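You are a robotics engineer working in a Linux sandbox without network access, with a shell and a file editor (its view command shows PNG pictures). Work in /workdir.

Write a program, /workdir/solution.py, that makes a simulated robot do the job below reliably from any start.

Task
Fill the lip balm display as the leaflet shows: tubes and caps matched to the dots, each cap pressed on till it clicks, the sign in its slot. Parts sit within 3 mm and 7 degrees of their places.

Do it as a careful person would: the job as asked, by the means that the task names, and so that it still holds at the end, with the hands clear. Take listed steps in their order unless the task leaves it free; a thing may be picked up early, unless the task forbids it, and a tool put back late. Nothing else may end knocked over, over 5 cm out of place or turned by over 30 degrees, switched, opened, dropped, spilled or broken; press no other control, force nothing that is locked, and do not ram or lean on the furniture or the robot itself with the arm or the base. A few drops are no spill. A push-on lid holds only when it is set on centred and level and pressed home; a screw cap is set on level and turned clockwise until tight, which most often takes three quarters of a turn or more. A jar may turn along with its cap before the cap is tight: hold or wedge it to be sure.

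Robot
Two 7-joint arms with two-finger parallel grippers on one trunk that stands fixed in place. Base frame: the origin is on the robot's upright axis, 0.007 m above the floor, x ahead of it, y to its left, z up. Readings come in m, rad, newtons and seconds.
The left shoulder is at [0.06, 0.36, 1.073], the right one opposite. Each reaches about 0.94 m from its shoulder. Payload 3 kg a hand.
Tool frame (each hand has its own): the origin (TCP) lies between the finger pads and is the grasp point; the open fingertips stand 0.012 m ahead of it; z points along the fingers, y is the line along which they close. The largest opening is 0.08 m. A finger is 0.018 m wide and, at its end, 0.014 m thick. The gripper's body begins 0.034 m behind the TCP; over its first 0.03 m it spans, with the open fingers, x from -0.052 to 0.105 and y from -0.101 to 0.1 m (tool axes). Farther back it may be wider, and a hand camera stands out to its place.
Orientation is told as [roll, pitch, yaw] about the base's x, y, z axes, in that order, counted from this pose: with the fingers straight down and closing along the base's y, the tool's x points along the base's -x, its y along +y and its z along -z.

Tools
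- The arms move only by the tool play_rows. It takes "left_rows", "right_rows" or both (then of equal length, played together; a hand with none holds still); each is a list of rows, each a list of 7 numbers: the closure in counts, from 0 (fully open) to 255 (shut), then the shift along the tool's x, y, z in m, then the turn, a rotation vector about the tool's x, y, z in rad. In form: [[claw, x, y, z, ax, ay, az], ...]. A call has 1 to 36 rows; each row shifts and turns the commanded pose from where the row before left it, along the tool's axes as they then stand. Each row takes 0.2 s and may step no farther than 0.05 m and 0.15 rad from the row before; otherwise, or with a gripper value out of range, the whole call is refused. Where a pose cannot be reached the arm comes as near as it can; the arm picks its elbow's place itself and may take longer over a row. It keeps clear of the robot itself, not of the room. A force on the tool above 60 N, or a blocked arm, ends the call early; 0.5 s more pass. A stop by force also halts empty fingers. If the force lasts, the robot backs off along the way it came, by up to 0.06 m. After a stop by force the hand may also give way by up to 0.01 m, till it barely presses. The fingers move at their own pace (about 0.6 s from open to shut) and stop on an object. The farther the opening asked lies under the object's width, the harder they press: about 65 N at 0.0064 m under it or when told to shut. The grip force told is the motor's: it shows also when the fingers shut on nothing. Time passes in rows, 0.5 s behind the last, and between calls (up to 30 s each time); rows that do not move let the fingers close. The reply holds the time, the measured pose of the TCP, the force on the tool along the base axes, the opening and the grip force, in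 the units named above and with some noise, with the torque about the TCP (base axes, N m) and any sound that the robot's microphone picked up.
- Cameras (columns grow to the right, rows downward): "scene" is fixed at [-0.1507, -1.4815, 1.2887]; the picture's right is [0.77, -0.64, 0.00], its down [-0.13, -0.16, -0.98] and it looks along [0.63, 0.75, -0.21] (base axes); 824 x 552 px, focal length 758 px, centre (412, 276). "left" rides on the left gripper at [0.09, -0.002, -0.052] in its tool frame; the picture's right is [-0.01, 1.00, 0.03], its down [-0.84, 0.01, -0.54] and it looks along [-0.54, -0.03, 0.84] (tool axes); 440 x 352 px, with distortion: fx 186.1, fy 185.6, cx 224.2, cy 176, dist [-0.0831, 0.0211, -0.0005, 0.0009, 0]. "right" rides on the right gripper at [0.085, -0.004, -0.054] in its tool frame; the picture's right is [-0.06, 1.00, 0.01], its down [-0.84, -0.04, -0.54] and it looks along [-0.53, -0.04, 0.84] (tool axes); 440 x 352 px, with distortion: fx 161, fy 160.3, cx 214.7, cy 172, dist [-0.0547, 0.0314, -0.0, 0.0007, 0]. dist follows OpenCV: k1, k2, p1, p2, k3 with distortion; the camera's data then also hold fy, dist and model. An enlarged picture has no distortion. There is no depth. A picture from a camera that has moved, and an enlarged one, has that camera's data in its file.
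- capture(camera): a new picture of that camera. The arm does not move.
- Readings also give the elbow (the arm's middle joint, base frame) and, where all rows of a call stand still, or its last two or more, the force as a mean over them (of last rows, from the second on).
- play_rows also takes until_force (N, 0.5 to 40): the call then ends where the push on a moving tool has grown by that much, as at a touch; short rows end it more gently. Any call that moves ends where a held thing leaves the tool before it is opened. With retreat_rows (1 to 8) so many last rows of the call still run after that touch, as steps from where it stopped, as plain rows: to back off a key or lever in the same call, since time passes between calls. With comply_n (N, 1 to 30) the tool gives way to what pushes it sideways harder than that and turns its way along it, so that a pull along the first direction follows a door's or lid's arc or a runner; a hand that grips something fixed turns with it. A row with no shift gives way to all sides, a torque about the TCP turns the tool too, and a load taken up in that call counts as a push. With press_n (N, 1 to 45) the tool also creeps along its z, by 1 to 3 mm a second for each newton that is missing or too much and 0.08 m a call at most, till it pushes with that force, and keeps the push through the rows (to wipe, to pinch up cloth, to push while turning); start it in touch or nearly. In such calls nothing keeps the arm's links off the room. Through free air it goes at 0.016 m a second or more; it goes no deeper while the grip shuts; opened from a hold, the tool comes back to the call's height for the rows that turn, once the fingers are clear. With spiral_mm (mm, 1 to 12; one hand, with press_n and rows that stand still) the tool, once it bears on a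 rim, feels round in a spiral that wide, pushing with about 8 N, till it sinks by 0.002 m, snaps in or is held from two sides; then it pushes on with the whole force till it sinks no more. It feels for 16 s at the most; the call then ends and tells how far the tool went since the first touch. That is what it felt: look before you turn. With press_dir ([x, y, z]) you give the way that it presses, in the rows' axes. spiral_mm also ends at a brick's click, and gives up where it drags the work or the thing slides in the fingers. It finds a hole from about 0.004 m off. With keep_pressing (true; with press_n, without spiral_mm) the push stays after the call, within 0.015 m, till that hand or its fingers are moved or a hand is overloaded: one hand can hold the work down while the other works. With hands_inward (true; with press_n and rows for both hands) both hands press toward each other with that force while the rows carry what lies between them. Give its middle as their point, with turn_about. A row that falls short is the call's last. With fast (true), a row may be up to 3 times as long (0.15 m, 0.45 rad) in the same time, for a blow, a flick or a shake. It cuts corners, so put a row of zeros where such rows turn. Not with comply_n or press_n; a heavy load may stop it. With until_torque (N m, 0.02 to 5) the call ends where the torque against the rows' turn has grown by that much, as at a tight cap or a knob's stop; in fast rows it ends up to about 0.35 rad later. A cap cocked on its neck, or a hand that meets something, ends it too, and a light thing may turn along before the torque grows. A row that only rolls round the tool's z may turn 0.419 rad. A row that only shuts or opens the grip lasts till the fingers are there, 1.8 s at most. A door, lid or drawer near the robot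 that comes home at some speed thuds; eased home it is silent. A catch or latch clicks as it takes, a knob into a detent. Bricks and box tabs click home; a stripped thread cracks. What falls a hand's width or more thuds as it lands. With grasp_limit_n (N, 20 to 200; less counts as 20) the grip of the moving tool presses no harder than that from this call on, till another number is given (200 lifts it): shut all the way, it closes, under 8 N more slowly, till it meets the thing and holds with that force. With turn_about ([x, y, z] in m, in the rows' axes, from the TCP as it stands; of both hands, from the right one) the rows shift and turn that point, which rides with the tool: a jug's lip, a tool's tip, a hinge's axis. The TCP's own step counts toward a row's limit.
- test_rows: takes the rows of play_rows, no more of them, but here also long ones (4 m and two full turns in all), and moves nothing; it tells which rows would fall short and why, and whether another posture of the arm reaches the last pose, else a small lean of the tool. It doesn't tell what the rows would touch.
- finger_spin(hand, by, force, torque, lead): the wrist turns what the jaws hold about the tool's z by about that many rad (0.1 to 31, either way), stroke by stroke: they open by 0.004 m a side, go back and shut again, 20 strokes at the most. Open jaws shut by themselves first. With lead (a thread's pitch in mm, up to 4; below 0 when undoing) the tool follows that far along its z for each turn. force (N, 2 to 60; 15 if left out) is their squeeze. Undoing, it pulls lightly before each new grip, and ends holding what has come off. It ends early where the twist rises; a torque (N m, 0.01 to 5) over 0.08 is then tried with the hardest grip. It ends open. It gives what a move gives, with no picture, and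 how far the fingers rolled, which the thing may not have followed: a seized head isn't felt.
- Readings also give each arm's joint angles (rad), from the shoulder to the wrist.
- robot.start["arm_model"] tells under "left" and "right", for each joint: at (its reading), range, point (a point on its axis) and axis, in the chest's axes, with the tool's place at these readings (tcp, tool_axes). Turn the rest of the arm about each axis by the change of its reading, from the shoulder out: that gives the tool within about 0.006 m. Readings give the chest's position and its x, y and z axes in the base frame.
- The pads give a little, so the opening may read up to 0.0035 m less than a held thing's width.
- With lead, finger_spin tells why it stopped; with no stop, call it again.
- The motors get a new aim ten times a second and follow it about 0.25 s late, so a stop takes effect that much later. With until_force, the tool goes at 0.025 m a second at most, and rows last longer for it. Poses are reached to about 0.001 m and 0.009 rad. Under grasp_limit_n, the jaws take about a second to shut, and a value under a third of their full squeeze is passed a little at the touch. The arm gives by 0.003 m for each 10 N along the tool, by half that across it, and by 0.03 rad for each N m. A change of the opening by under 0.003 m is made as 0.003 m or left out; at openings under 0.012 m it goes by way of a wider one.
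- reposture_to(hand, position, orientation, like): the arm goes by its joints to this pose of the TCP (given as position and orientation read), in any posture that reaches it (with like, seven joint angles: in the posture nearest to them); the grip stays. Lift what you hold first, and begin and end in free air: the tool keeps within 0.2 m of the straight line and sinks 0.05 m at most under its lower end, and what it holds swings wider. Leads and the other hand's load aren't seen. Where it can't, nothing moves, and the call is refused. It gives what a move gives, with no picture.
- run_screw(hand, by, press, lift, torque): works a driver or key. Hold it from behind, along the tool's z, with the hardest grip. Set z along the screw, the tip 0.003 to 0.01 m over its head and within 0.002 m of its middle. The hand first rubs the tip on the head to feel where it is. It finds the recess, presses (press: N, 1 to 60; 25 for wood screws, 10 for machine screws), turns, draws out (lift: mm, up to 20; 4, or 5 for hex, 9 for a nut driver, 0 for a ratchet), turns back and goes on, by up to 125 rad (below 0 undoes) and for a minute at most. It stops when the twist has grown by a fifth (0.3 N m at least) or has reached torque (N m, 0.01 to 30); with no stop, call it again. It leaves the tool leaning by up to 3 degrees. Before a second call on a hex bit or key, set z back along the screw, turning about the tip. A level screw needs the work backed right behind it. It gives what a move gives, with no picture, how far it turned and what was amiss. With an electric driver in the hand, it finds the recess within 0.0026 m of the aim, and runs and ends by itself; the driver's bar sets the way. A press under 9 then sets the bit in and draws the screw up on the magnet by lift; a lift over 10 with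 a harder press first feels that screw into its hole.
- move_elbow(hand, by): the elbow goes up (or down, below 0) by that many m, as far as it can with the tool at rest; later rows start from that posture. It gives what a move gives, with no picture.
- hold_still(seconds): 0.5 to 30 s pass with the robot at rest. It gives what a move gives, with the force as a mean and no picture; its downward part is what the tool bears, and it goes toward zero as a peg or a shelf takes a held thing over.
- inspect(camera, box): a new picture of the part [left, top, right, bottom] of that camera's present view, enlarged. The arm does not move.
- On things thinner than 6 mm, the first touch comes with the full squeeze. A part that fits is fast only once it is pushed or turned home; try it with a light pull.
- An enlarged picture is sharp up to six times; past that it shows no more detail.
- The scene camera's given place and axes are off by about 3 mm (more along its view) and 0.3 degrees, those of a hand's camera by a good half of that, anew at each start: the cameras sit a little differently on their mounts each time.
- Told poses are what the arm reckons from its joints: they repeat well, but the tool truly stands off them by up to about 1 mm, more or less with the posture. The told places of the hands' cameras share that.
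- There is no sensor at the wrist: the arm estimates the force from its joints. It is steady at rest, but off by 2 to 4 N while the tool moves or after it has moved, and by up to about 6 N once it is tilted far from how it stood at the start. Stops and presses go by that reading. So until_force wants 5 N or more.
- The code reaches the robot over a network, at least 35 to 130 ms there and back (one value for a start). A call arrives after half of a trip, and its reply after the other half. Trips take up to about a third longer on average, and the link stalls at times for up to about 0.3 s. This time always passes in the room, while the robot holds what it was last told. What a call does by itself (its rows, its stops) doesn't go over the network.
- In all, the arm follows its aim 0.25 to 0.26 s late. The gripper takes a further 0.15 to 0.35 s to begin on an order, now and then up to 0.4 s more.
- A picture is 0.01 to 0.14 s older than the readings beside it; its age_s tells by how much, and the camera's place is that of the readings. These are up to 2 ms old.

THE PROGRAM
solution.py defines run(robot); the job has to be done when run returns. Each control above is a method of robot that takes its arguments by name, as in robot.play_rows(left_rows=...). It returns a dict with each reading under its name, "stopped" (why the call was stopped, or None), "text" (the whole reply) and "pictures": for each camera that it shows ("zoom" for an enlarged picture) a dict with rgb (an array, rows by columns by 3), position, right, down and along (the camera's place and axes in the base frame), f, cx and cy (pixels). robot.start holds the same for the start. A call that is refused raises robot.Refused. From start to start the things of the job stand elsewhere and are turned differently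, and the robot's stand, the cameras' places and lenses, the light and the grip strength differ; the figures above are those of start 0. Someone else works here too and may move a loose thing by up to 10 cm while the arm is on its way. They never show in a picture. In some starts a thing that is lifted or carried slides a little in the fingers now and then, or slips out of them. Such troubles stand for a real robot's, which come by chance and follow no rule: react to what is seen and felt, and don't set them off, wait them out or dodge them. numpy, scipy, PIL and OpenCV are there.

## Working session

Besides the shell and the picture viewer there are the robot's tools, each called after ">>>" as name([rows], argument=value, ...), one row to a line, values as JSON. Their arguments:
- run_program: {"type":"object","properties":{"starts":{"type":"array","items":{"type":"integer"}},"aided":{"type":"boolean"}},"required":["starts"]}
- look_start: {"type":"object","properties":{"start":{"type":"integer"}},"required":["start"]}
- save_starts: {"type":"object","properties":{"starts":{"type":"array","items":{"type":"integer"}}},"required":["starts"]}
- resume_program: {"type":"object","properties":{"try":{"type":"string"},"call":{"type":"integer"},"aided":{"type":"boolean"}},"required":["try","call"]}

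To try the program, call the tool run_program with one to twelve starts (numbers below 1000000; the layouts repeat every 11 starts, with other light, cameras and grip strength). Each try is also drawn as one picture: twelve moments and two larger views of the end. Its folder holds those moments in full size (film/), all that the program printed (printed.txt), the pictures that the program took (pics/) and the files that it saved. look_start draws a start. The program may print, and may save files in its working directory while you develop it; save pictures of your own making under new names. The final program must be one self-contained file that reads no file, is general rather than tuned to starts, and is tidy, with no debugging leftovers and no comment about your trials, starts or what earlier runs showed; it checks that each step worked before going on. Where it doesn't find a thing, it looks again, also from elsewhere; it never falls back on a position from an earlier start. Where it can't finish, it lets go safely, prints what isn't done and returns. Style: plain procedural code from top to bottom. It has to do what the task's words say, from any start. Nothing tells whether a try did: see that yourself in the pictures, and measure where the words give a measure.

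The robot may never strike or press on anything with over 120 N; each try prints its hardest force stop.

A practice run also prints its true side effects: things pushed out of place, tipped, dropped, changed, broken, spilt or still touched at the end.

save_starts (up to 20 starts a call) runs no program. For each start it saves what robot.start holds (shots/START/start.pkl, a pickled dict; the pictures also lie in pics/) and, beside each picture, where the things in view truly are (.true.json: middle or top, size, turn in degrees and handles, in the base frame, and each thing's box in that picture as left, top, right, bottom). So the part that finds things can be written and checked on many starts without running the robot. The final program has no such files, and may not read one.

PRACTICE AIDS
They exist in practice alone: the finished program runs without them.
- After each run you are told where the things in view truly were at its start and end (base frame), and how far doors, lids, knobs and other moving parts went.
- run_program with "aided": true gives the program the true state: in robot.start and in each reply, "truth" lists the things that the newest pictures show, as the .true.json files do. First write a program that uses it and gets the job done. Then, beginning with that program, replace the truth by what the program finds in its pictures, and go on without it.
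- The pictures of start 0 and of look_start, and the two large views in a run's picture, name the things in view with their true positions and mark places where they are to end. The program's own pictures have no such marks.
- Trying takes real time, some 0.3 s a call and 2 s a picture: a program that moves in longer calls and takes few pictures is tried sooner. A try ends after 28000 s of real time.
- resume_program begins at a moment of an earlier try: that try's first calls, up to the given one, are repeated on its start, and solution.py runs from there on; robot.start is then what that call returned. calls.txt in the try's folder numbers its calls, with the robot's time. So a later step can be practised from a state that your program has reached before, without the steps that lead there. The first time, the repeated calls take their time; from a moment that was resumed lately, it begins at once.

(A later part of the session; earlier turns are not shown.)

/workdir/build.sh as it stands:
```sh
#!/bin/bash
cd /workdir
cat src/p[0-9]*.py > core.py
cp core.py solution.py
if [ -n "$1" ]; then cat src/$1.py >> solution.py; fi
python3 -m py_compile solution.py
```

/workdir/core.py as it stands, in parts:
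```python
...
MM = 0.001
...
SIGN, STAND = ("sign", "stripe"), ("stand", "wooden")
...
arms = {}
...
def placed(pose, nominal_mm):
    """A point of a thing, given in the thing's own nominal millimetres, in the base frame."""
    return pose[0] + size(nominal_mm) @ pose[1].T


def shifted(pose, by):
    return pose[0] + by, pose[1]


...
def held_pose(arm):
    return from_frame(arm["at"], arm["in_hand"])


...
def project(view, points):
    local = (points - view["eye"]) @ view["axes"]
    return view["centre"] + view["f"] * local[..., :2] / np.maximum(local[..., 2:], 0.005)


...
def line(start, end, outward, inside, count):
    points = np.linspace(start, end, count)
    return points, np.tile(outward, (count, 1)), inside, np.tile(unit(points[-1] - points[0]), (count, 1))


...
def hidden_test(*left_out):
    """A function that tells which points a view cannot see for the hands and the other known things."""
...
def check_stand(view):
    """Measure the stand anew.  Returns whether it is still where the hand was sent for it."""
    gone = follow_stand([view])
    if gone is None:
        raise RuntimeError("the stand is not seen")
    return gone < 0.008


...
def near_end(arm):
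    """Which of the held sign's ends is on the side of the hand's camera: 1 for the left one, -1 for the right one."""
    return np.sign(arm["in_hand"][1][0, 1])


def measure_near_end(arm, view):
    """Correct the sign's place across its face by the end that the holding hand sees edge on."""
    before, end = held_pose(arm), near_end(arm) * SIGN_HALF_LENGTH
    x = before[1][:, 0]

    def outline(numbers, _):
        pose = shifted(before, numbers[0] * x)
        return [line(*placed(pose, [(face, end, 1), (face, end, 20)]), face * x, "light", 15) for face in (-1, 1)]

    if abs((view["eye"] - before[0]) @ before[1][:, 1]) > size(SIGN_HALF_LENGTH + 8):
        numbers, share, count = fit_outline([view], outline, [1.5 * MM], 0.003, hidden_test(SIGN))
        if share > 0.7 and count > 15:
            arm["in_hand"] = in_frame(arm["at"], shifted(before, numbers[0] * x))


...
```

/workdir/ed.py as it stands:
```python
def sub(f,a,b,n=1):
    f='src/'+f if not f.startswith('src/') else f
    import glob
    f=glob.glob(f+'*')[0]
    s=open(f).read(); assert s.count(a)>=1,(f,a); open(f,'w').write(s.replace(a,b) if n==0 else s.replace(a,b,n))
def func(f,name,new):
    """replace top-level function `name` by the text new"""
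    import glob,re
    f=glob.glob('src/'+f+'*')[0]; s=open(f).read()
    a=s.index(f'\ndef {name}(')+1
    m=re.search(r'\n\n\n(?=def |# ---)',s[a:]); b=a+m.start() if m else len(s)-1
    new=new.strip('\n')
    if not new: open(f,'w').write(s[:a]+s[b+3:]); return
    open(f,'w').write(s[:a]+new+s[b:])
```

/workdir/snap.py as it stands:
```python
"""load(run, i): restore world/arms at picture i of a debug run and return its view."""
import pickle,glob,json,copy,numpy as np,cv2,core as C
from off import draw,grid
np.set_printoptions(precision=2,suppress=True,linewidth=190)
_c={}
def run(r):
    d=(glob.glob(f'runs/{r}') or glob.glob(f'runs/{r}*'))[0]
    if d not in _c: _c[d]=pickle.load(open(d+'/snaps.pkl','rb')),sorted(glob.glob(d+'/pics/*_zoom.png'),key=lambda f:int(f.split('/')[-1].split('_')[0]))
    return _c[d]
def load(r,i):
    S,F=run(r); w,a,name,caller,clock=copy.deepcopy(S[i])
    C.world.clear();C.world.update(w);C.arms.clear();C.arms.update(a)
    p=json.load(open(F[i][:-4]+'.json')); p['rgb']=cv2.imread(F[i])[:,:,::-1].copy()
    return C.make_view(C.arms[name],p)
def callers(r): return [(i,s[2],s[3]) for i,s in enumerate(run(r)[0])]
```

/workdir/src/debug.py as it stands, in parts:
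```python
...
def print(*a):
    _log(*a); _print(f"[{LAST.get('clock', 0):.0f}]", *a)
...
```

```bash
cd /workdir && cat > t_tmp2.py <<'E'
from snap import *
import time,cv2
fo=C.fit_outline
log=[]
def f(*a,**k):
    r=fo(*a,**k); log.append((r[0]*1e3,round(float(r[1]),2),r[2])); return r
C.fit_outline=f
I=[]
for r in ('017_start19','017_start10','014_start1','014_start3','014_start7'):
    for i,n,c in callers(r):
        if 'enter_slot' in c:
            v=load(r,i); arm=[a for a in C.arms.values() if a['held']][0]
            C.check_stand(v)
            log.clear(); C.measure_near_end(arm,v); p=C.held_pose(arm)
            print(r,i,log,(v['eye']-p[0])@p[1]*1e3,C.near_end(arm))
            im=np.uint8(np.clip(v['raw'],0,255))[:,:,::-1].copy(); im=cv2.resize(im,None,fx=3,fy=3,interpolation=cv2.INTER_CUBIC)
            px=C.project(v,C.placed(p,[(f,C.near_end(arm)*70,z) for f in (-1,1) for z in (1,10,20)]))*3+1
            for q in px: cv2.circle(im,tuple(int(x) for x in q),2,(0,0,255),-1)
            c=np.clip(px.mean(0).astype(int),150,np.array(im.shape[1::-1])-150); I.append(im[c[1]-150:c[1]+150,c[0]-150:c[0]+150])
cv2.imwrite('v/a.png',np.hstack(I))
E
python3 t_tmp2.py
```

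```text
017_start19 19 [(array([-1.39]), 0.63, 19)] [ -4.43 146.46  52.07] 1.0
017_start10 18 [(array([-0.36]), 0.5, 15)] [  -5.61 -150.31  109.57] -1.0
014_start1 19 [(array([1.23]), 0.5, 15)] [   2.46 -147.19  103.85] -1.0
014_start3 19 [(array([0.28]), 0.5, 15)] [  0.68 145.38  59.19] 1.0
014_start7 19 [(array([0.35]), 0.5, 15)] [ -6.11 146.18  63.59] 1.0
```

View /workdir/v/a.png

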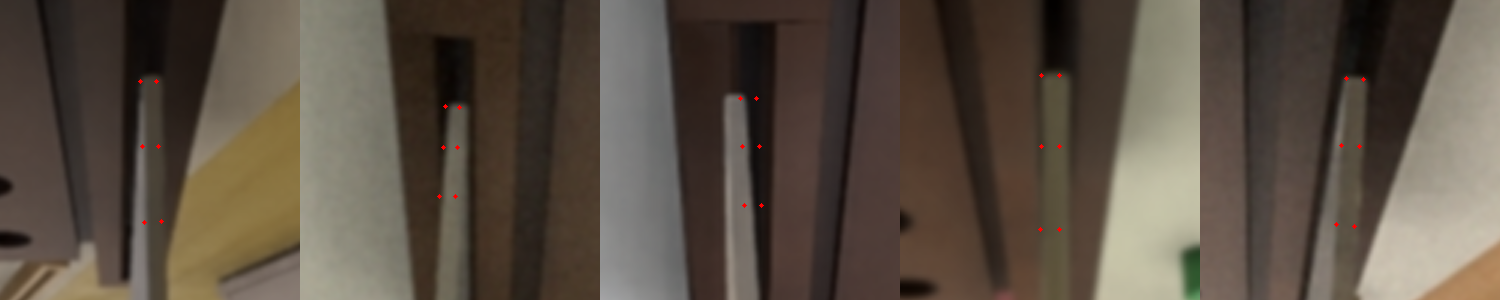

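```bash
cd /workdir && cat > e1.py <<'E'
from ed import *
sub('p6','''        pose = shifted(before, numbers[0] * x)
        return [line(*placed(pose, [(face, end, 1), (face, end, 20)]), face * x, "light", 15) for face in (-1, 1)]
''','''        return [line(*placed(shifted(before, (numbers[0] + face * numbers[1]) * x), [(face, end, 1), (face, end, 6)]),
                     face * x, "light", 10) for face in (-1.2, 1.2)]
''')
sub('p6','''[1.5 * MM], 0.003, hidden_test(SIGN))
        if share > 0.7 and count > 15:''','''(1.5 * MM, 0.2 * MM), 0.003, hidden_test(SIGN))
        if share > 0.7 and count > 12:''')
E
python3 e1.py; ./build.sh; python3 t_tmp2.py
```

```text
017_start19 19 [(array([0.08, 0.17]), 1.0, 20)] [ -4.51 146.46  52.07] 1.0
017_start10 18 [(array([-0.7 ,  0.11]), 1.0, 20)] [  -4.91 -150.31  109.57] -1.0
014_start1 19 [(array([1.69, 0.12]), 1.0, 20)] [   0.77 -147.19  103.85] -1.0
014_start3 19 [(array([0.51, 0.16]), 1.0, 20)] [  0.17 145.38  59.19] 1.0
014_start7 19 [(array([-0.07,  0.16]), 1.0, 20)] [ -6.04 146.18  63.59] 1.0
```

View /workdir/v/a.png

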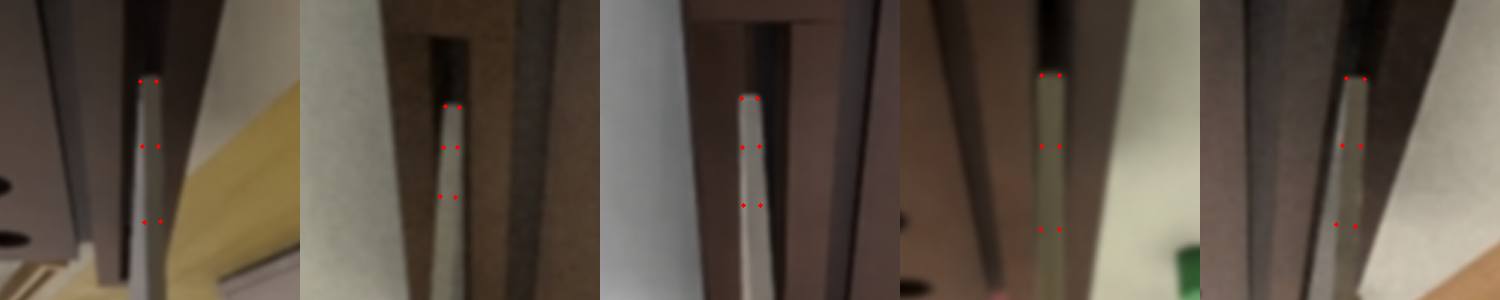

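```bash
cd /workdir && wc -l src/*.py && cat build.sh && cat src/p1_head.py
```

```text
  107 src/debug.py
  148 src/p1_head.py
  154 src/p2_motion.py
  336 src/p3_vision.py
  362 src/p4_scene.py
  219 src/p5_plan.py
  549 src/p6_steps.py
 1875 total
#!/bin/bash
cd /workdir
cat src/p[0-9]*.py > core.py
cp core.py solution.py
if [ -n "$1" ]; then cat src/$1.py >> solution.py; fi
python3 -m py_compile solution.py
"""Fill the lip balm display: back row tubes, their caps, front row tubes, their caps, then the sign.

Everything is found with the two hand cameras.  Known shapes are fitted to the edges in enlarged
pictures, grasps are chosen for reach and clearance, and each step is looked at or felt afterwards.
A step that goes wrong raises RuntimeError; the robot then lets go safely, looks again and repeats it.

A pose is a pair (position, axes).  A thing is named by a pair (kind, colour).
"""
from itertools import combinations, product

import cv2
import numpy as np
from scipy.spatial.transform import Rotation

MM = 0.001
DEG = np.pi / 180
UP = np.array([0.0, 0.0, 1.0])
FINGERS_DOWN = np.diag([-1.0, 1.0, -1.0])

# Colours as (hue in degrees, half width of the hue band, saturation from, saturation to).
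COLOURS = {
    "red": (354, 17, 0.48, 1.1), "orange": (28, 12, 0.56, 1.1), "yellow": (53, 12, 0.52, 1.1),
    "green": (142, 32, 0.27, 1.1), "blue": (213, 17, 0.36, 1.1), "purple": (260, 22, 0.27, 1.1),
    "pink": (326, 24, 0.20, 0.48), "stripe": (160, 32, 0.17, 1.1),
}
BACK_ROW = ("red", "orange", "yellow", "green")
FRONT_ROW = ("blue", "purple", "pink")
SIGN, STAND = ("sign", "stripe"), ("stand", "wooden")
LEAFLET_STEPS = [[(kind, colour) for colour in row] for row in (BACK_ROW, FRONT_ROW) for kind in ("tube", "cap")]
LEAFLET_STEPS.append([SIGN])

# The kit's nominal shapes in mm.  All of them are multiplied by one scale, which is measured.
# Stand frame: x toward its back, y to the left, z up from the mat.
HOLES = {"red": (10, 66, 47), "orange": (10, 22, 47), "yellow": (10, -22, 47), "green": (10, -66, 47),
         "blue": (-34, 44, 32), "purple": (-34, 0, 32), "pink": (-34, -44, 32)}
HOLE_RADIUS, HOLE_DEPTH, DOT_RADIUS, DOT_AHEAD = 8.45, 20.0, 4.0, 16.3
STAND_BLOCKS = (((-60, -90, 0), (60, 90, 32)), ((-14, -90, 0), (32.6, 90, 47)), ((38.2, -79, 0), (57.8, 79, 59)))
SLOT_X, SLOT_TOP, SLOT_DEPTH, SLOT_HALF_WIDTH, SLOT_HALF_LENGTH = 48.0, 59.0, 18.0, 2.8, 71.0
TUBE_RADIUS, TUBE_BODY, TUBE_LENGTH, FOOT_CHAMFER, NECK_RADIUS, NECK_CHAMFER = 8.05, 50.0, 64.0, 1.0, 6.7, 1.4
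CAP_RADIUS, CAP_LENGTH, CAP_CHAMFER, CAP_PROUD = 8.25, 19.5, 1.0, 2.0
SIGN_HALF_LENGTH, SIGN_HEIGHT, SIGN_STRIPE, SIGN_THICKNESS = 70.0, 88.0, 6.0, 2.0
RADIUS = {"tube": TUBE_RADIUS, "cap": CAP_RADIUS, "sign": SIGN_THICKNESS / 2}
LENGTH = {"tube": TUBE_LENGTH, "cap": CAP_LENGTH, "sign": SIGN_HEIGHT}
COLOURED_LENGTH = {"tube": TUBE_BODY, "cap": CAP_LENGTH}

# The hand in the tool frame, in mm.  A finger's y counts from its pad's face.
PAD_HALF_WIDTH, PAD_BACK, PAD_FRONT, PAD_THICKNESS, PAD_MIDDLE = 8.7, -5.27, 10.27, 10.15, 3.4
FINGER_BOXES = (((-9, 0, -6), (9, 14.5, 12.2)), ((-10, 4, -15), (10, 21, -6)), ((-11, 8, -34), (11, 26.5, -15)))
BODY_BOXES = (((-15, -101, -46), (15, 101, -34)), ((-22, -103, -110), (22, 103, -46)),
              ((-50, -90, -230), (50, 90, -110)), ((-52, -16, -80), (-27, 16, -36)), ((20, -6, -88), (72, 6, -58)))

# Grasps: the pads' height on a part (nominal mm), and how much wider than the part the fingers open.
GRASP_HEIGHTS = {"tube": (44, 49), "cap": (14,)}
PICK_SPARE, RELEASE_SPARE, SIGN_OPENING, SIGN_PICK_OPENING = 8 * MM, 5 * MM, 22 * MM, 34 * MM
PINCH_HEIGHT, HOLDER_PLAY, HANDOVER_COST = SIGN_HEIGHT - 16.0, 5 * DEG, 5.0

# Where the hands go (x, |y|, z) to search the work top, with the band of x that they look at from there,
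# and the x beyond which nothing is in reach.
LOOKOUTS = (((0.63, 0.16, 1.02), (0.67, 0.92)), ((0.73, 0.28, 1.0), (0.67, 0.92)),
            ((0.56, 0.22, 1.03), (0.52, 0.78)), ((0.76, 0.15, 1.03), (0.70, 0.98)), ((0.64, 0.42, 1.04), (0.55, 0.95)))
FARTHEST = 0.96

# How far an arm's two long links may be stretched; they span 0.719 m.
REACH = 0.712

arms = {}
world = {}


# ---------------------------------------------------------------- geometry

def unit(vectors):
    return vectors / np.maximum(np.linalg.norm(vectors, axis=-1, keepdims=True), 1e-12)


def turn(rotation_vector):
    return Rotation.from_rotvec(rotation_vector).as_matrix()


def yawed(angle):
    cos, sin = np.cos(angle), np.sin(angle)
    return np.array([[cos, -sin, 0.0], [sin, cos, 0.0], [0.0, 0.0, 1.0]])


def yaw_of(axes):
    return np.arctan2(axes[1, 0], axes[0, 0])


def wrap(angle):
    return (angle + np.pi) % (2 * np.pi) - np.pi


def angle_between(a, b):
    return np.arctan2(np.linalg.norm(np.cross(a, b)), a @ b)


def rotation_between(a, b):
    """The shortest turn that takes direction a to direction b."""
    return turn(unit(np.cross(a, b)) * angle_between(a, b))


def tool_axes(yaw, tilt=0.0):
    """Fingers down and closing level, then tilted about the closing line; above zero lowers the camera."""
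    return yawed(yaw) @ turn([0.0, -tilt, 0.0]) @ FINGERS_DOWN


def size(nominal_mm):
    return np.asarray(nominal_mm, float) * MM * world["scale"]


def placed(pose, nominal_mm):
    """A point of a thing, given in the thing's own nominal millimetres, in the base frame."""
    return pose[0] + size(nominal_mm) @ pose[1].T


def shifted(pose, by):
    return pose[0] + by, pose[1]


def drawn_back(tool, distance):
    return shifted(tool, -distance * tool[1][:, 2])


def turned_about(pose, point, rotation_vector):
    change = turn(rotation_vector)
    return point + change @ (pose[0] - point), change @ pose[1]


def in_frame(frame, pose):
    return frame[1].T @ (pose[0] - frame[0]), frame[1].T @ pose[1]


def from_frame(frame, pose):
    return frame[0] + frame[1] @ pose[0], frame[1] @ pose[1]


def tool_holding(pose, in_hand):
    """Where the tool is when the thing that it holds is at this pose."""
    axes = pose[1] @ in_hand[1].T
    return pose[0] - axes @ in_hand[0], axes


def corners(low, high):
    return np.array(list(product(*zip(low, high))), float)


def named(thing):
    return thing[0] if thing in (SIGN, STAND) else f"{thing[1]} {thing[0]}"
```

```bash
cd /workdir && cat src/p2_motion.py
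```

```text
# ---------------------------------------------------------------- moving the arms
# An arm's "aim" is its commanded pose, "at" its measured one.  "held" names the thing in its fingers,
# and "in_hand" is that thing's pose in the tool frame.

def note(reply):
    for name, arm in arms.items():
        axes = Rotation.from_euler("xyz", reply[name + "_orientation"]).as_matrix() @ FINGERS_DOWN
        arm["at"] = np.array(reply[name + "_position"], float), axes
        arm["width"], arm["force"] = reply[name + "_width"], np.array(reply[name + "_ft_force"], float)
    world["clicks"] += "snap" in reply["text"] or "click" in reply["text"]


def start_arms(robot):
    start = robot.start
    for name, side in (("left", 1), ("right", -1)):
        shoulder = np.add(start["chest position"], start["arm_model"][name]["point"][0])
        arms[name] = {"name": name, "side": side, "shoulder": shoulder, "claw": 0, "held": None,
                      "white": np.ones(3), "camera_shift": np.zeros(3)}
    note(start)
    for name, arm in arms.items():
        picture = start["pictures"][name]
        arm["aim"] = arm["at"]
        arm["camera_place"], arm["camera_axes"] = in_frame(arm["at"], camera_pose(picture))
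        arm["lens"] = np.array([[picture["f"], 0, picture["cx"]],
                                [0, picture.get("fy", picture["f"]), picture["cy"]], [0, 0, 1]], float)
        arm["distortion"] = np.array(picture.get("dist", [0] * 5), float)
        arm["picture_size"] = np.array(picture["rgb"].shape[1::-1])


def other_arm(arm):
    return arms["left" if arm["name"] == "right" else "right"]


def held_pose(arm):
    return from_frame(arm["at"], arm["in_hand"])


def play(robot, arm, poses, step=0.046, still=0, **options):
    """Move through the poses in rows no longer than step.  Returns why the arm stopped early, or None."""
    rows, here = [], arm["aim"]
    for pose in poses:
        shift, turning = pose[0] - here[0], Rotation.from_matrix(here[1].T @ pose[1]).as_rotvec()
        count = int(max(np.linalg.norm(shift) / step, np.linalg.norm(turning) / 0.14)) + 1
        for i in range(count):
            axes = here[1] @ turn(turning * i / count)
            rows.append([arm["claw"], *(shift @ axes / count).tolist(), *(turning / count).tolist()])
        here = pose
    rows += [[arm["claw"], 0, 0, 0, 0, 0, 0]] * still
    arm["aim"] = here
    for first in range(0, len(rows), 36):
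        reply = robot.play_rows(**{arm["name"] + "_rows": rows[first:first + 36]}, **options)
        note(reply)
        if reply["stopped"]:
            break
    if reply["stopped"] or np.linalg.norm(arm["force"]) < 7:
        if np.linalg.norm(arm["at"][0] - here[0]) > 0.6 * MM:
            arm["aim"] = arm["at"][0], here[1]
        if Rotation.from_matrix(here[1].T @ arm["at"][1]).magnitude() > 0.025:
            arm["aim"] = arm["at"]
    if arm["held"] and arm["width"] < 0.3 * size(RADIUS[arm["held"][0]]):
        lost, arm["held"] = arm["held"], None
        raise RuntimeError(f"the {named(lost)} is no longer between the fingers")
    return reply["stopped"]


def move(robot, arm, poses, step=0.046):
    """A move through free air, which ends at rest on the last pose."""
    for _ in range(3):
        stopped = play(robot, arm, poses, step, still=2)
        if stopped:
            raise RuntimeError(f"the {arm['name']} arm was stopped: {stopped}")
        miss = np.linalg.norm(arm["at"][0] - poses[-1][0])
        if miss < 1.5 * MM:
            return
        poses = poses[-1:]
    if miss > 5 * MM:
        raise RuntimeError(f"the {arm['name']} arm fell {miss / MM:.0f} mm short")


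def lower_till_touch(robot, arm, distance, force):
    """Go straight down by at most this distance.  Returns whether something was touched."""
    return bool(play(robot, arm, [shifted(arm["aim"], -distance * UP)], 0.004, until_force=force))


def rise(robot, arm, distance):
    move(robot, arm, [shifted(arm["aim"], distance * UP)], 0.02)


def wrist_turn(arm, pose):
    """The tool's turn about its own axis as the middle of the wrist's range and the angle from there."""
    outward = pose[0] - arm["shoulder"]
    middle = np.arctan2(outward[1], outward[0]) - arm["side"] * 45 * DEG
    level = rotation_between(pose[1][:, 2], -UP) @ pose[1] @ FINGERS_DOWN
    return middle, wrap(yaw_of(level) - middle)


def carrying_height(arm):
    """The tool's height at which the hand and its load pass over everything on the mat."""
    hanging = np.linalg.norm(arm["in_hand"][0]) if arm["held"] else 0.0
    tallest = 0.135 if SIGN in world["done"] or arm["held"] == SIGN else 0.105
    return world["mat"] + tallest + 0.015 + max(hanging, 0.045)


def stretch(arm, point, pointing):
    """How far the arm's two long links must reach for this place of the tool."""
    wrist = point - 0.207 * pointing - arm["shoulder"]
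    along = wrist @ pointing
    return np.hypot(np.sqrt(max(wrist @ wrist - along ** 2, 0)) - 0.088, along)


def raised_to(arm, pose, height):
    """The pose lifted to this height, and drawn toward the shoulder if it would be out of reach there."""
    pose = shifted(pose, max(height - pose[0][2], 0) * UP)
    for _ in range(25):
        if stretch(arm, pose[0], pose[1][:, 2]) > REACH:
            pose = shifted(pose, 0.003 * unit((arm["shoulder"] - pose[0]) * (1, 1, 0)))
    return pose


def travel(robot, arm, pose):
    """Go up to the carrying height and across to above the pose, turning the wrist the way that it can."""
    height = carrying_height(arm)
    start, end = raised_to(arm, arm["aim"], height), raised_to(arm, pose, height)
    first, last = sum(wrist_turn(arm, start)), sum(wrist_turn(arm, end))
    turning = abs(last - first) + angle_between(start[1][:, 2], end[1][:, 2])
    count = int(max(np.linalg.norm(end[0] - start[0]) / 0.045, turning / 0.135)) + 1
    path = [raised_to(arm, arm["aim"], min(arm["aim"][0][2] + 0.04, height)), start, start]
    for share in np.arange(1, count) / count:
        pointing = unit(start[1][:, 2] + share * (end[1][:, 2] - start[1][:, 2]))
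        axes = rotation_between(-UP, pointing) @ tool_axes(first + share * (last - first))
        path.append((start[0] + share * (end[0] - start[0]), axes))
    move(robot, arm, path + [end])


def park(robot, arm):
    place = np.array([0.50, arm["side"] * 0.40, 1.04])
    if np.linalg.norm(arm["at"][0] - place) > 0.01:
        travel(robot, arm, (place, tool_axes(0)))


def claw_for(width):
    return int(np.clip(round(255 * (1 - width / 0.08)), 0, 255))


def set_fingers(robot, arm, width, **options):
    """Open or shut the fingers where the hand stands and wait till they are there."""
    arm["claw"] = claw_for(width)
    for _ in range(4):
        before = arm["width"]
        play(robot, arm, [], still=3, **options)
        if abs(arm["width"] - width) < 1.5 * MM or abs(arm["width"] - before) < 0.3 * MM:
            break
```

```bash
cd /workdir && cat src/p3_vision.py
```

```text
# ---------------------------------------------------------------- pictures

def camera_pose(picture):
    left, _, right = np.linalg.svd(np.array([picture["right"], picture["down"], picture["along"]], float).T)
    return np.array(picture["position"], float), left @ right


def make_view(arm, picture):
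    """A picture with its corrected camera, where the hands were at that moment, and its colours."""
    camera = camera_pose(picture)
    tool = tool_holding(camera, (arm["camera_place"], arm["camera_axes"]))
    view = {"eye": camera[0] + tool[1] @ arm["camera_shift"], "axes": camera[1], "f": float(picture["f"]),
            "centre": np.array([picture["cx"], picture["cy"]], float), "arm": arm, "tool": tool,
            "hands": [(each["at"], *box) for each in arms.values()
                      for box in hand_boxes(each["width"] + (0 if each["held"] else 2 * MM))],
            "raw": cv2.GaussianBlur(picture["rgb"].astype(np.float32), (0, 0), 0.8)}
    set_colours(view)
    return view


def set_colours(view):
    view["rgb"] = view["raw"] / np.float32(view["arm"]["white"])
    view["hsv"], view["maps"] = cv2.cvtColor(view["rgb"], cv2.COLOR_RGB2HSV), {}


def look(robot, arm, points, margin=0.01):
    """An enlarged picture from the hand's camera that frames these points with a margin (m) around them."""
    eye, axes = from_frame(arm["at"], (arm["camera_place"], arm["camera_axes"]))
    local = (np.reshape(points, (-1, 3)) - eye) @ axes
    depth = np.maximum(local[:, 2:], 0.02)
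    flat = np.clip(np.concatenate([local[:, :2] - margin, local[:, :2] + margin]) / np.tile(depth, (2, 1)), -1.4, 1.4)
    pixels = cv2.projectPoints(np.c_[flat, np.ones(len(flat))], np.zeros(3), np.zeros(3),
                               arm["lens"], arm["distortion"])[0][:, 0]
    full = arm["picture_size"]
    low, high = np.clip(pixels.min(axis=0), 0, full), np.clip(pixels.max(axis=0), 0, full)
    half = full / 2 * np.clip(np.max((high - low) / full), 0.17, 0.99)
    middle = np.clip((low + high) / 2, half, full - half)
    reply = robot.inspect(camera=arm["name"], box=np.r_[middle - half, middle + half].astype(int).tolist())
    return make_view(arm, reply["pictures"]["zoom"])


def project(view, points):
    local = (points - view["eye"]) @ view["axes"]
    return view["centre"] + view["f"] * local[..., :2] / np.maximum(local[..., 2:], 0.005)


def rays(view, pixels):
    flat = (np.asarray(pixels, float) - view["centre"]) / view["f"]
    return np.concatenate([flat, np.ones_like(flat[..., :1])], axis=-1) @ view["axes"].T


def on_level(view, pixels, height):
    ray = rays(view, pixels)
    return view["eye"] + ray * ((height - view["eye"][2]) / np.minimum(ray[..., 2:], -0.01))


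def pixels_per_metre(view, point):
    return view["f"] / max((point - view["eye"]) @ view["axes"][:, 2], 0.01)


def in_picture(view, pixels, margin=0):
    height, width = view["rgb"].shape[:2]
    return np.all((pixels >= margin) & (pixels <= np.array([width, height]) - 1 - margin), axis=-1)


def sample(image, pixels):
    pixels = np.float32(pixels)
    return cv2.remap(image, pixels[..., 0], pixels[..., 1], cv2.INTER_LINEAR, borderMode=cv2.BORDER_REPLICATE)


def colour_map(view, colour):
    """How well each pixel matches one of the kit's colours, from 0 to 1."""
    if colour not in view["maps"]:
        hue, half_width, least, most = COLOURS[colour]
        h, s, v = cv2.split(view["hsv"])
        off = np.abs((h - hue + 180) % 360 - 180)
        match = np.clip((half_width - off) / 6 + 0.5, 0, 1) * np.clip((s - least) / 0.14 + 0.5, 0, 1)
        view["maps"][colour] = match * np.clip((most - s) / 0.06 + 0.5, 0, 1) * np.clip((v - 12) / 12, 0, 1)
    return view["maps"][colour]


def colour_mask(view, colour):
    """The pixels of a colour, leaving out broad areas such as a wooden top of a similar shade."""
    if (colour, "mask") not in view["maps"]:
        mask = colour_map(view, colour) > 0.5
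        if colour in ("orange", "yellow"):
            span = int(0.04 * view["f"] / max(view["eye"][2] - world["mat"], 0.1)) | 1
            saturation = view["hsv"][..., 1]
            broad = cv2.morphologyEx(cv2.medianBlur(saturation, 5), cv2.MORPH_OPEN, np.ones((span, span), np.uint8))
            mask &= saturation > broad + 0.1
        view["maps"][colour, "mask"] = cv2.morphologyEx(np.uint8(mask), cv2.MORPH_OPEN, np.ones((2, 2), np.uint8))
    return view["maps"][colour, "mask"]


def blobs(view, colour, least=6):
    """The connected patches of a colour, each as an array of pixels."""
    count, labels, stats, _ = cv2.connectedComponentsWithStats(colour_mask(view, colour))
    biggest = sorted(range(1, count), key=lambda i: -stats[i, cv2.CC_STAT_AREA])[:25]
    return [np.argwhere(labels == i)[:, ::-1].astype(float) for i in biggest if stats[i, cv2.CC_STAT_AREA] >= least]


def balance_white(view):
    """Take the pale mat, which fills most of the work area, as the camera's white."""
    height, width = view["raw"].shape[:2]
    spots = on_level(view, np.dstack(np.meshgrid(np.arange(width), np.arange(height))), world["mat"])
    pixels = view["raw"][(np.abs(spots[..., 0] - 0.76) < 0.1) & (np.abs(spots[..., 1]) < 0.3)]
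    palest = pixels.min(axis=1)
    white = np.median(pixels[palest >= np.median(palest)], axis=0)
    view["arm"]["white"] = white / white.mean()
    set_colours(view)


# ---------------------------------------------------------------- fitting outlines to edges
# An outline is a list of strokes (points, outward directions, what lies inside, directions along it).
# What lies inside is a colour's name, "dark", "light" or "any".

def line(start, end, outward, inside, count):
    points = np.linspace(start, end, count)
    return points, np.tile(outward, (count, 1)), inside, np.tile(unit(points[-1] - points[0]), (count, 1))


def arc(centre, a, b, radius, angles, inside, outward=None):
    spokes = np.cos(angles)[:, None] * a + np.sin(angles)[:, None] * b
    along = -np.sin(angles)[:, None] * a + np.cos(angles)[:, None] * b
    return centre + radius * spokes, spokes if outward is None else np.broadcast_to(outward, spokes.shape), inside, along


def find_edges(view, pixels, normals, inside, reach, sheen):
    """Along each normal, the offset in pixels of the best edge of the wanted kind, and whether there is one.

    A glossy part may show its colour only from sheen pixels inside its edge.
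    """
    steps = np.arange(-np.ceil(reach) - 3, np.ceil(reach) + 3.1, 0.5)
    track = pixels[:, None] + steps[:, None] * normals[:, None]
    side = normals[:, None, ::-1] * [1.2, -1.2]
    strip = (sample(view["rgb"], track) + sample(view["rgb"], track + side) + sample(view["rgb"], track - side)) / 3
    change = strip[:, 8:-4] - strip[:, 4:-8]
    strength = np.linalg.norm(change, axis=2)
    if inside in COLOURS:
        deep, within, beyond = (sample(colour_map(view, inside), track[:, 6:-6] + away * normals[:, None])
                                for away in (-sheen, -3, 3))
        fitting = np.clip(np.maximum(deep, within) - beyond, 0, 1)
    elif inside == "any":
        fitting = np.ones_like(strength)
    else:
        fitting = (change.sum(axis=2) > 0) == (inside == "dark")
    offsets = steps[6:-6]
    peak = np.zeros_like(strength, bool)
    peak[:, 1:-1] = (strength[:, 1:-1] >= strength[:, :-2]) & (strength[:, 1:-1] > strength[:, 2:])
    contrast = strength / (strip[:, 6:-6].mean(axis=2) + 40)
    score = peak * fitting * np.minimum(contrast, 0.5) * (contrast > 0.045) * np.exp(-0.7 * (offsets / reach) ** 2)
    best = np.clip(score.argmax(axis=1), 1, len(offsets) - 2)
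    rows = np.arange(len(best))
    before, at, after = strength[rows, best - 1], strength[rows, best], strength[rows, best + 1]
    fine = np.clip((after - before) / np.maximum(2 * (2 * at - before - after), 1e-6), -1, 1)
    return offsets[best] + 0.5 * fine, score[rows, best] > 0.015


def match_outline(view, strokes, reach, hidden):
    """For the outline's points: the normals, the edges' places, which are in sight and which have an edge."""
    points, outward, along = (np.concatenate([stroke[i] for stroke in strokes]) for i in (0, 1, 3))
    insides = np.concatenate([[stroke[2]] * len(stroke[0]) for stroke in strokes])
    pixels = project(view, points)
    normals = unit(project(view, points + 1e-4 * along) - pixels)[:, ::-1] * [1, -1]
    normals *= np.where(np.sum(normals * (project(view, points + 1e-4 * outward) - pixels), axis=1) < 0, -1, 1)[:, None]
    in_sight = in_picture(view, pixels, 4) & ~hidden(view, points)
    offsets, found = np.zeros(len(points)), np.zeros(len(points), bool)
    sheen = max(1.5 * MM * pixels_per_metre(view, points[0]), 3)
    for inside in set(insides[in_sight]):
        chosen = in_sight & (insides == inside)
        offsets[chosen], found[chosen] = find_edges(view, pixels[chosen], normals[chosen], inside, reach, sheen)
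    return normals, pixels + offsets[:, None] * normals, in_sight, found


def fit_outline(views, outline, spread, search, hidden):
    """Adjust the numbers that outline(numbers, view) takes, from zero, till it lies on the pictures' edges.

    spread says how far each number is expected to be off, search how far (m) to look for edges at first.
    Returns the numbers, the share of the visible outline that lies on an edge, and that many points.
    """
    spread = np.asarray(spread, float)
    free = np.flatnonzero(spread > 0)
    numbers = np.zeros(len(spread))

    def pixels_of(values, view):
        return project(view, np.concatenate([stroke[0] for stroke in outline(values, view)]))

    for narrowing in (1.0, 0.7, 0.45, 0.25, 0.1, 0.0):
        misses, slopes, widths, visible = [], [], [], 0
        for view in views:
            strokes = outline(numbers, view)
            # Misses count in pixels, or in quarter millimetres where the pixels are finer than that.
            pixel = 1 / pixels_per_metre(view, strokes[0][0][0])
            grain = max(0.25 * MM / pixel, 1.0)
            reach = float(np.clip(search * narrowing / pixel / grain, 3, 45))
            normals, edges, in_sight, found = match_outline(view, strokes, reach * grain, hidden)
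            normals, now = normals / grain, pixels_of(numbers, view)
            moved = [pixels_of(numbers + 0.01 * spread * (np.arange(len(spread)) == i), view) for i in free]
            slopes.append(np.array([100 * np.sum(normals * (then - now), axis=1) for then in moved]).T[found])
            misses.append(np.sum(normals * (edges - now), axis=1)[found])
            widths.append(np.full(found.sum(), reach))
            visible += in_sight.sum()
        miss, slope, width = np.concatenate(misses), np.concatenate(slopes), np.concatenate(widths)
        step = np.zeros(len(free))
        for tightening in (0.6, 0.4, 0.25, 0.15, 0.1):
            tolerance = np.maximum(width * tightening, 0.7)
            weight = 1 / (1 + ((miss - slope @ step) / tolerance) ** 2) ** 2 / np.maximum(tolerance, 1.0) ** 2
            step = np.linalg.solve((slope.T * weight) @ slope + np.eye(len(free)),
                                   (slope.T * weight) @ miss - numbers[free] / spread[free])
        numbers[free] += step * spread[free]
    good = int(np.sum(np.abs(miss - slope @ step) < 1.3))
    return numbers, good / max(visible, 1), good


def fit_pose(views, thing, pose, shift, turning, search, pivot=(0, 0, 0)):
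    """Refine a thing's pose.  shift is the expected error along the base axes, turning that about its own."""
    centre, hidden = placed(pose, pivot), hidden_test(thing, ("tube", thing[1]))
    inner = placed(pose, np.linspace(bounds_of(thing), bounds_of(thing).mean(axis=0), 3).reshape(-1, 3))
    views = [view for view in views if in_picture(view, project(view, inner)).any()]
    if not views:
        return pose, 0.0

    def adjusted(numbers):
        return shifted(turned_about(pose, centre, pose[1] @ numbers[3:]), numbers[:3])

    spread = [*np.broadcast_to(shift, 3), *np.broadcast_to(turning, 3)]
    numbers, share, count = fit_outline(views, lambda n, view: outline_of(thing, adjusted(n), view, pose),
                                        spread, search, hidden)
    return adjusted(numbers), share if count >= 15 else 0.0


# ---------------------------------------------------------------- the shapes' outlines

def pad_outline(tool, width):
    """The pads' edges as the hand's own camera sees them."""
    strokes, x = [], PAD_HALF_WIDTH
    for side in (-1, 1):
        inner, short, outer = side * (width / 2 / MM + np.array([1.5, PAD_THICKNESS - 1, PAD_THICKNESS]))
        strokes += [line([x, outer, PAD_BACK + 1], [x, outer, PAD_FRONT - 3], [0, side, 0], "dark", 10),
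                    line([-x, inner, PAD_BACK], [-x, short, PAD_BACK], [-1, 0, -1], "dark", 8),
                    line([x, inner, PAD_FRONT], [x, short, PAD_FRONT], [0, 0, 1], "dark", 8)]
    return [(tool[0] + points @ tool[1].T * MM, outward @ tool[1].T, inside, along @ tool[1].T)
            for points, outward, inside, along in strokes]


def stand_outline(pose):
    """The dots, the empty holes, the slot and the upper edges of the blocks."""
    x, y, _ = pose[1].T
    circle = np.linspace(0, 2 * np.pi, 16, endpoint=False)
    strokes = []
    for colour, hole in HOLES.items():
        strokes.append(arc(placed(pose, hole) - size(DOT_AHEAD) * x, x, y, size(DOT_RADIUS), circle, colour))
        if ("tube", colour) not in world["done"]:
            strokes.append(arc(placed(pose, hole), x, y, size(HOLE_RADIUS), circle, "dark"))
    for (front, right, _), (back, left, top) in STAND_BLOCKS:
        ends = placed(pose, [(front, right + 5, top), (front, left - 5, top)])
        strokes.append(line(*ends, -x, "any", 12))
        for side in (left, right):
            ends = placed(pose, [(front + 3, side, top), (min(back - 3, front + 42), side, top)])
            strokes.append(line(*ends, y, "any", 5))
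    for side in (-1, 1):
        edge, end = SLOT_X + side * SLOT_HALF_WIDTH, side * SLOT_HALF_LENGTH
        strokes.append(line(*placed(pose, [(edge, -68, SLOT_TOP), (edge, 68, SLOT_TOP)]), side * x, "dark", 12))
        ends = placed(pose, [(SLOT_X - 1.5, end, SLOT_TOP), (SLOT_X + 1.5, end, SLOT_TOP)])
        strokes.append(line(*ends, side * y, "dark", 3))
    return strokes


def round_outline(pose, view, radius, low, high, inside, chamfers, count):
    """The silhouette of a cylinder that runs from low to high along the pose's z.

    chamfers tells how much each end's rim is cut back, or None to leave that end out.
    """
    axis = pose[1][:, 2]
    to_eye = view["eye"] - pose[0]
    facing = to_eye - axis * (to_eye @ axis)
    a, b = unit(facing), np.cross(axis, unit(facing))
    grazing = np.arccos(min(size(radius) / max(np.linalg.norm(facing), 1e-6), 1.0))
    strokes = []
    for side in (-1, 1):
        spoke = np.cos(grazing) * a + side * np.sin(grazing) * b
        foot = pose[0] + size(radius) * spoke
        strokes.append(line(foot + axis * size(low + 2), foot + axis * size(high - 2.5), spoke, inside, count))
    for cut, level, way in zip(chamfers, (low, high), (-1, 1)):
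        if cut is not None:
            elevation = np.arctan2(way * (to_eye @ axis - size(level)), np.linalg.norm(facing))
            rim = (level - way * cut, radius) if abs(elevation) > 45 * DEG else (level, radius - cut)
            # At a low angle a coloured end mirrors the room, so that the colour stops at its near rim.
            far_rim = elevation > (22 * DEG if inside in COLOURS else 0)
            angles = np.linspace(-1.0, 1.0, 11) + np.pi * far_rim
            strokes.append(arc(pose[0] + axis * size(rim[0]), a, b, size(rim[1]), angles, inside, way * axis))
    return strokes


def tube_outline(pose, view, colour):
    axis = pose[1][:, 2]
    facing = unit(np.cross(np.cross(axis, view["eye"] - pose[0]), axis))
    collar = arc(placed(pose, (0, 0, TUBE_BODY)), facing, np.cross(axis, facing), size(NECK_RADIUS),
                 np.linspace(-0.9, 0.9, 11), colour, axis)
    body = round_outline(pose, view, TUBE_RADIUS, 0, TUBE_BODY, colour, (FOOT_CHAMFER, None), 14)
    neck = round_outline(pose, view, NECK_RADIUS, TUBE_BODY + 2, TUBE_LENGTH, "any", (None, NECK_CHAMFER), 5)
    return body + [collar] + neck


def shows_face(view, pose):
    """Whether the sign at this pose is seen from far enough round to show its green stripe."""
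    return abs(unit(view["eye"] - placed(pose, (0, 0, SIGN_HEIGHT))) @ pose[1][:, 0]) > 0.3


def sign_outline(pose, view, face_on):
    """The sign's green stripe and its other edges, or, seen edge on, the sides of its bright top."""
    x, y, z = pose[1].T
    half, top, low = SIGN_HALF_LENGTH, SIGN_HEIGHT, SIGN_HEIGHT - SIGN_STRIPE
    if not face_on:
        return [line(*placed(pose, [(face, 3 - half, top), (face, half - 3, top)]), face * x, "light", 30)
                for face in (-SIGN_THICKNESS / 2, SIGN_THICKNESS / 2)]
    face = np.sign((view["eye"] - pose[0]) @ x) * SIGN_THICKNESS / 2
    levels = (top, z, "stripe", 24), (low, -z, "stripe", 24), (0, -z, "any", 8)
    strokes = [line(*placed(pose, [(face, 2 - half, level), (face, half - 2, level)]), *rest) for level, *rest in levels]
    for side in (-1, 1):
        for start, end, inside, count in ((low + 1.5, top - 1.5, "stripe", 6), (12, low - 2, "any", 14)):
            ends = placed(pose, [(face, side * half, start), (face, side * half, end)])
            strokes.append(line(*ends, side * y, inside, count))
    return strokes


def outline_of(thing, pose, view, first_guess):
    """A tube's z runs from its foot, a cap's from its mouth, the sign's from its lower edge (x goes through it)."""
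    kind, colour = thing
    if kind == "tube":
        return tube_outline(pose, view, colour)
    if kind == "cap":
        return round_outline(pose, view, CAP_RADIUS, 0, CAP_LENGTH, colour, (0, CAP_CHAMFER), 8)
    return sign_outline(pose, view, shows_face(view, first_guess)) if kind == "sign" else stand_outline(pose)
```

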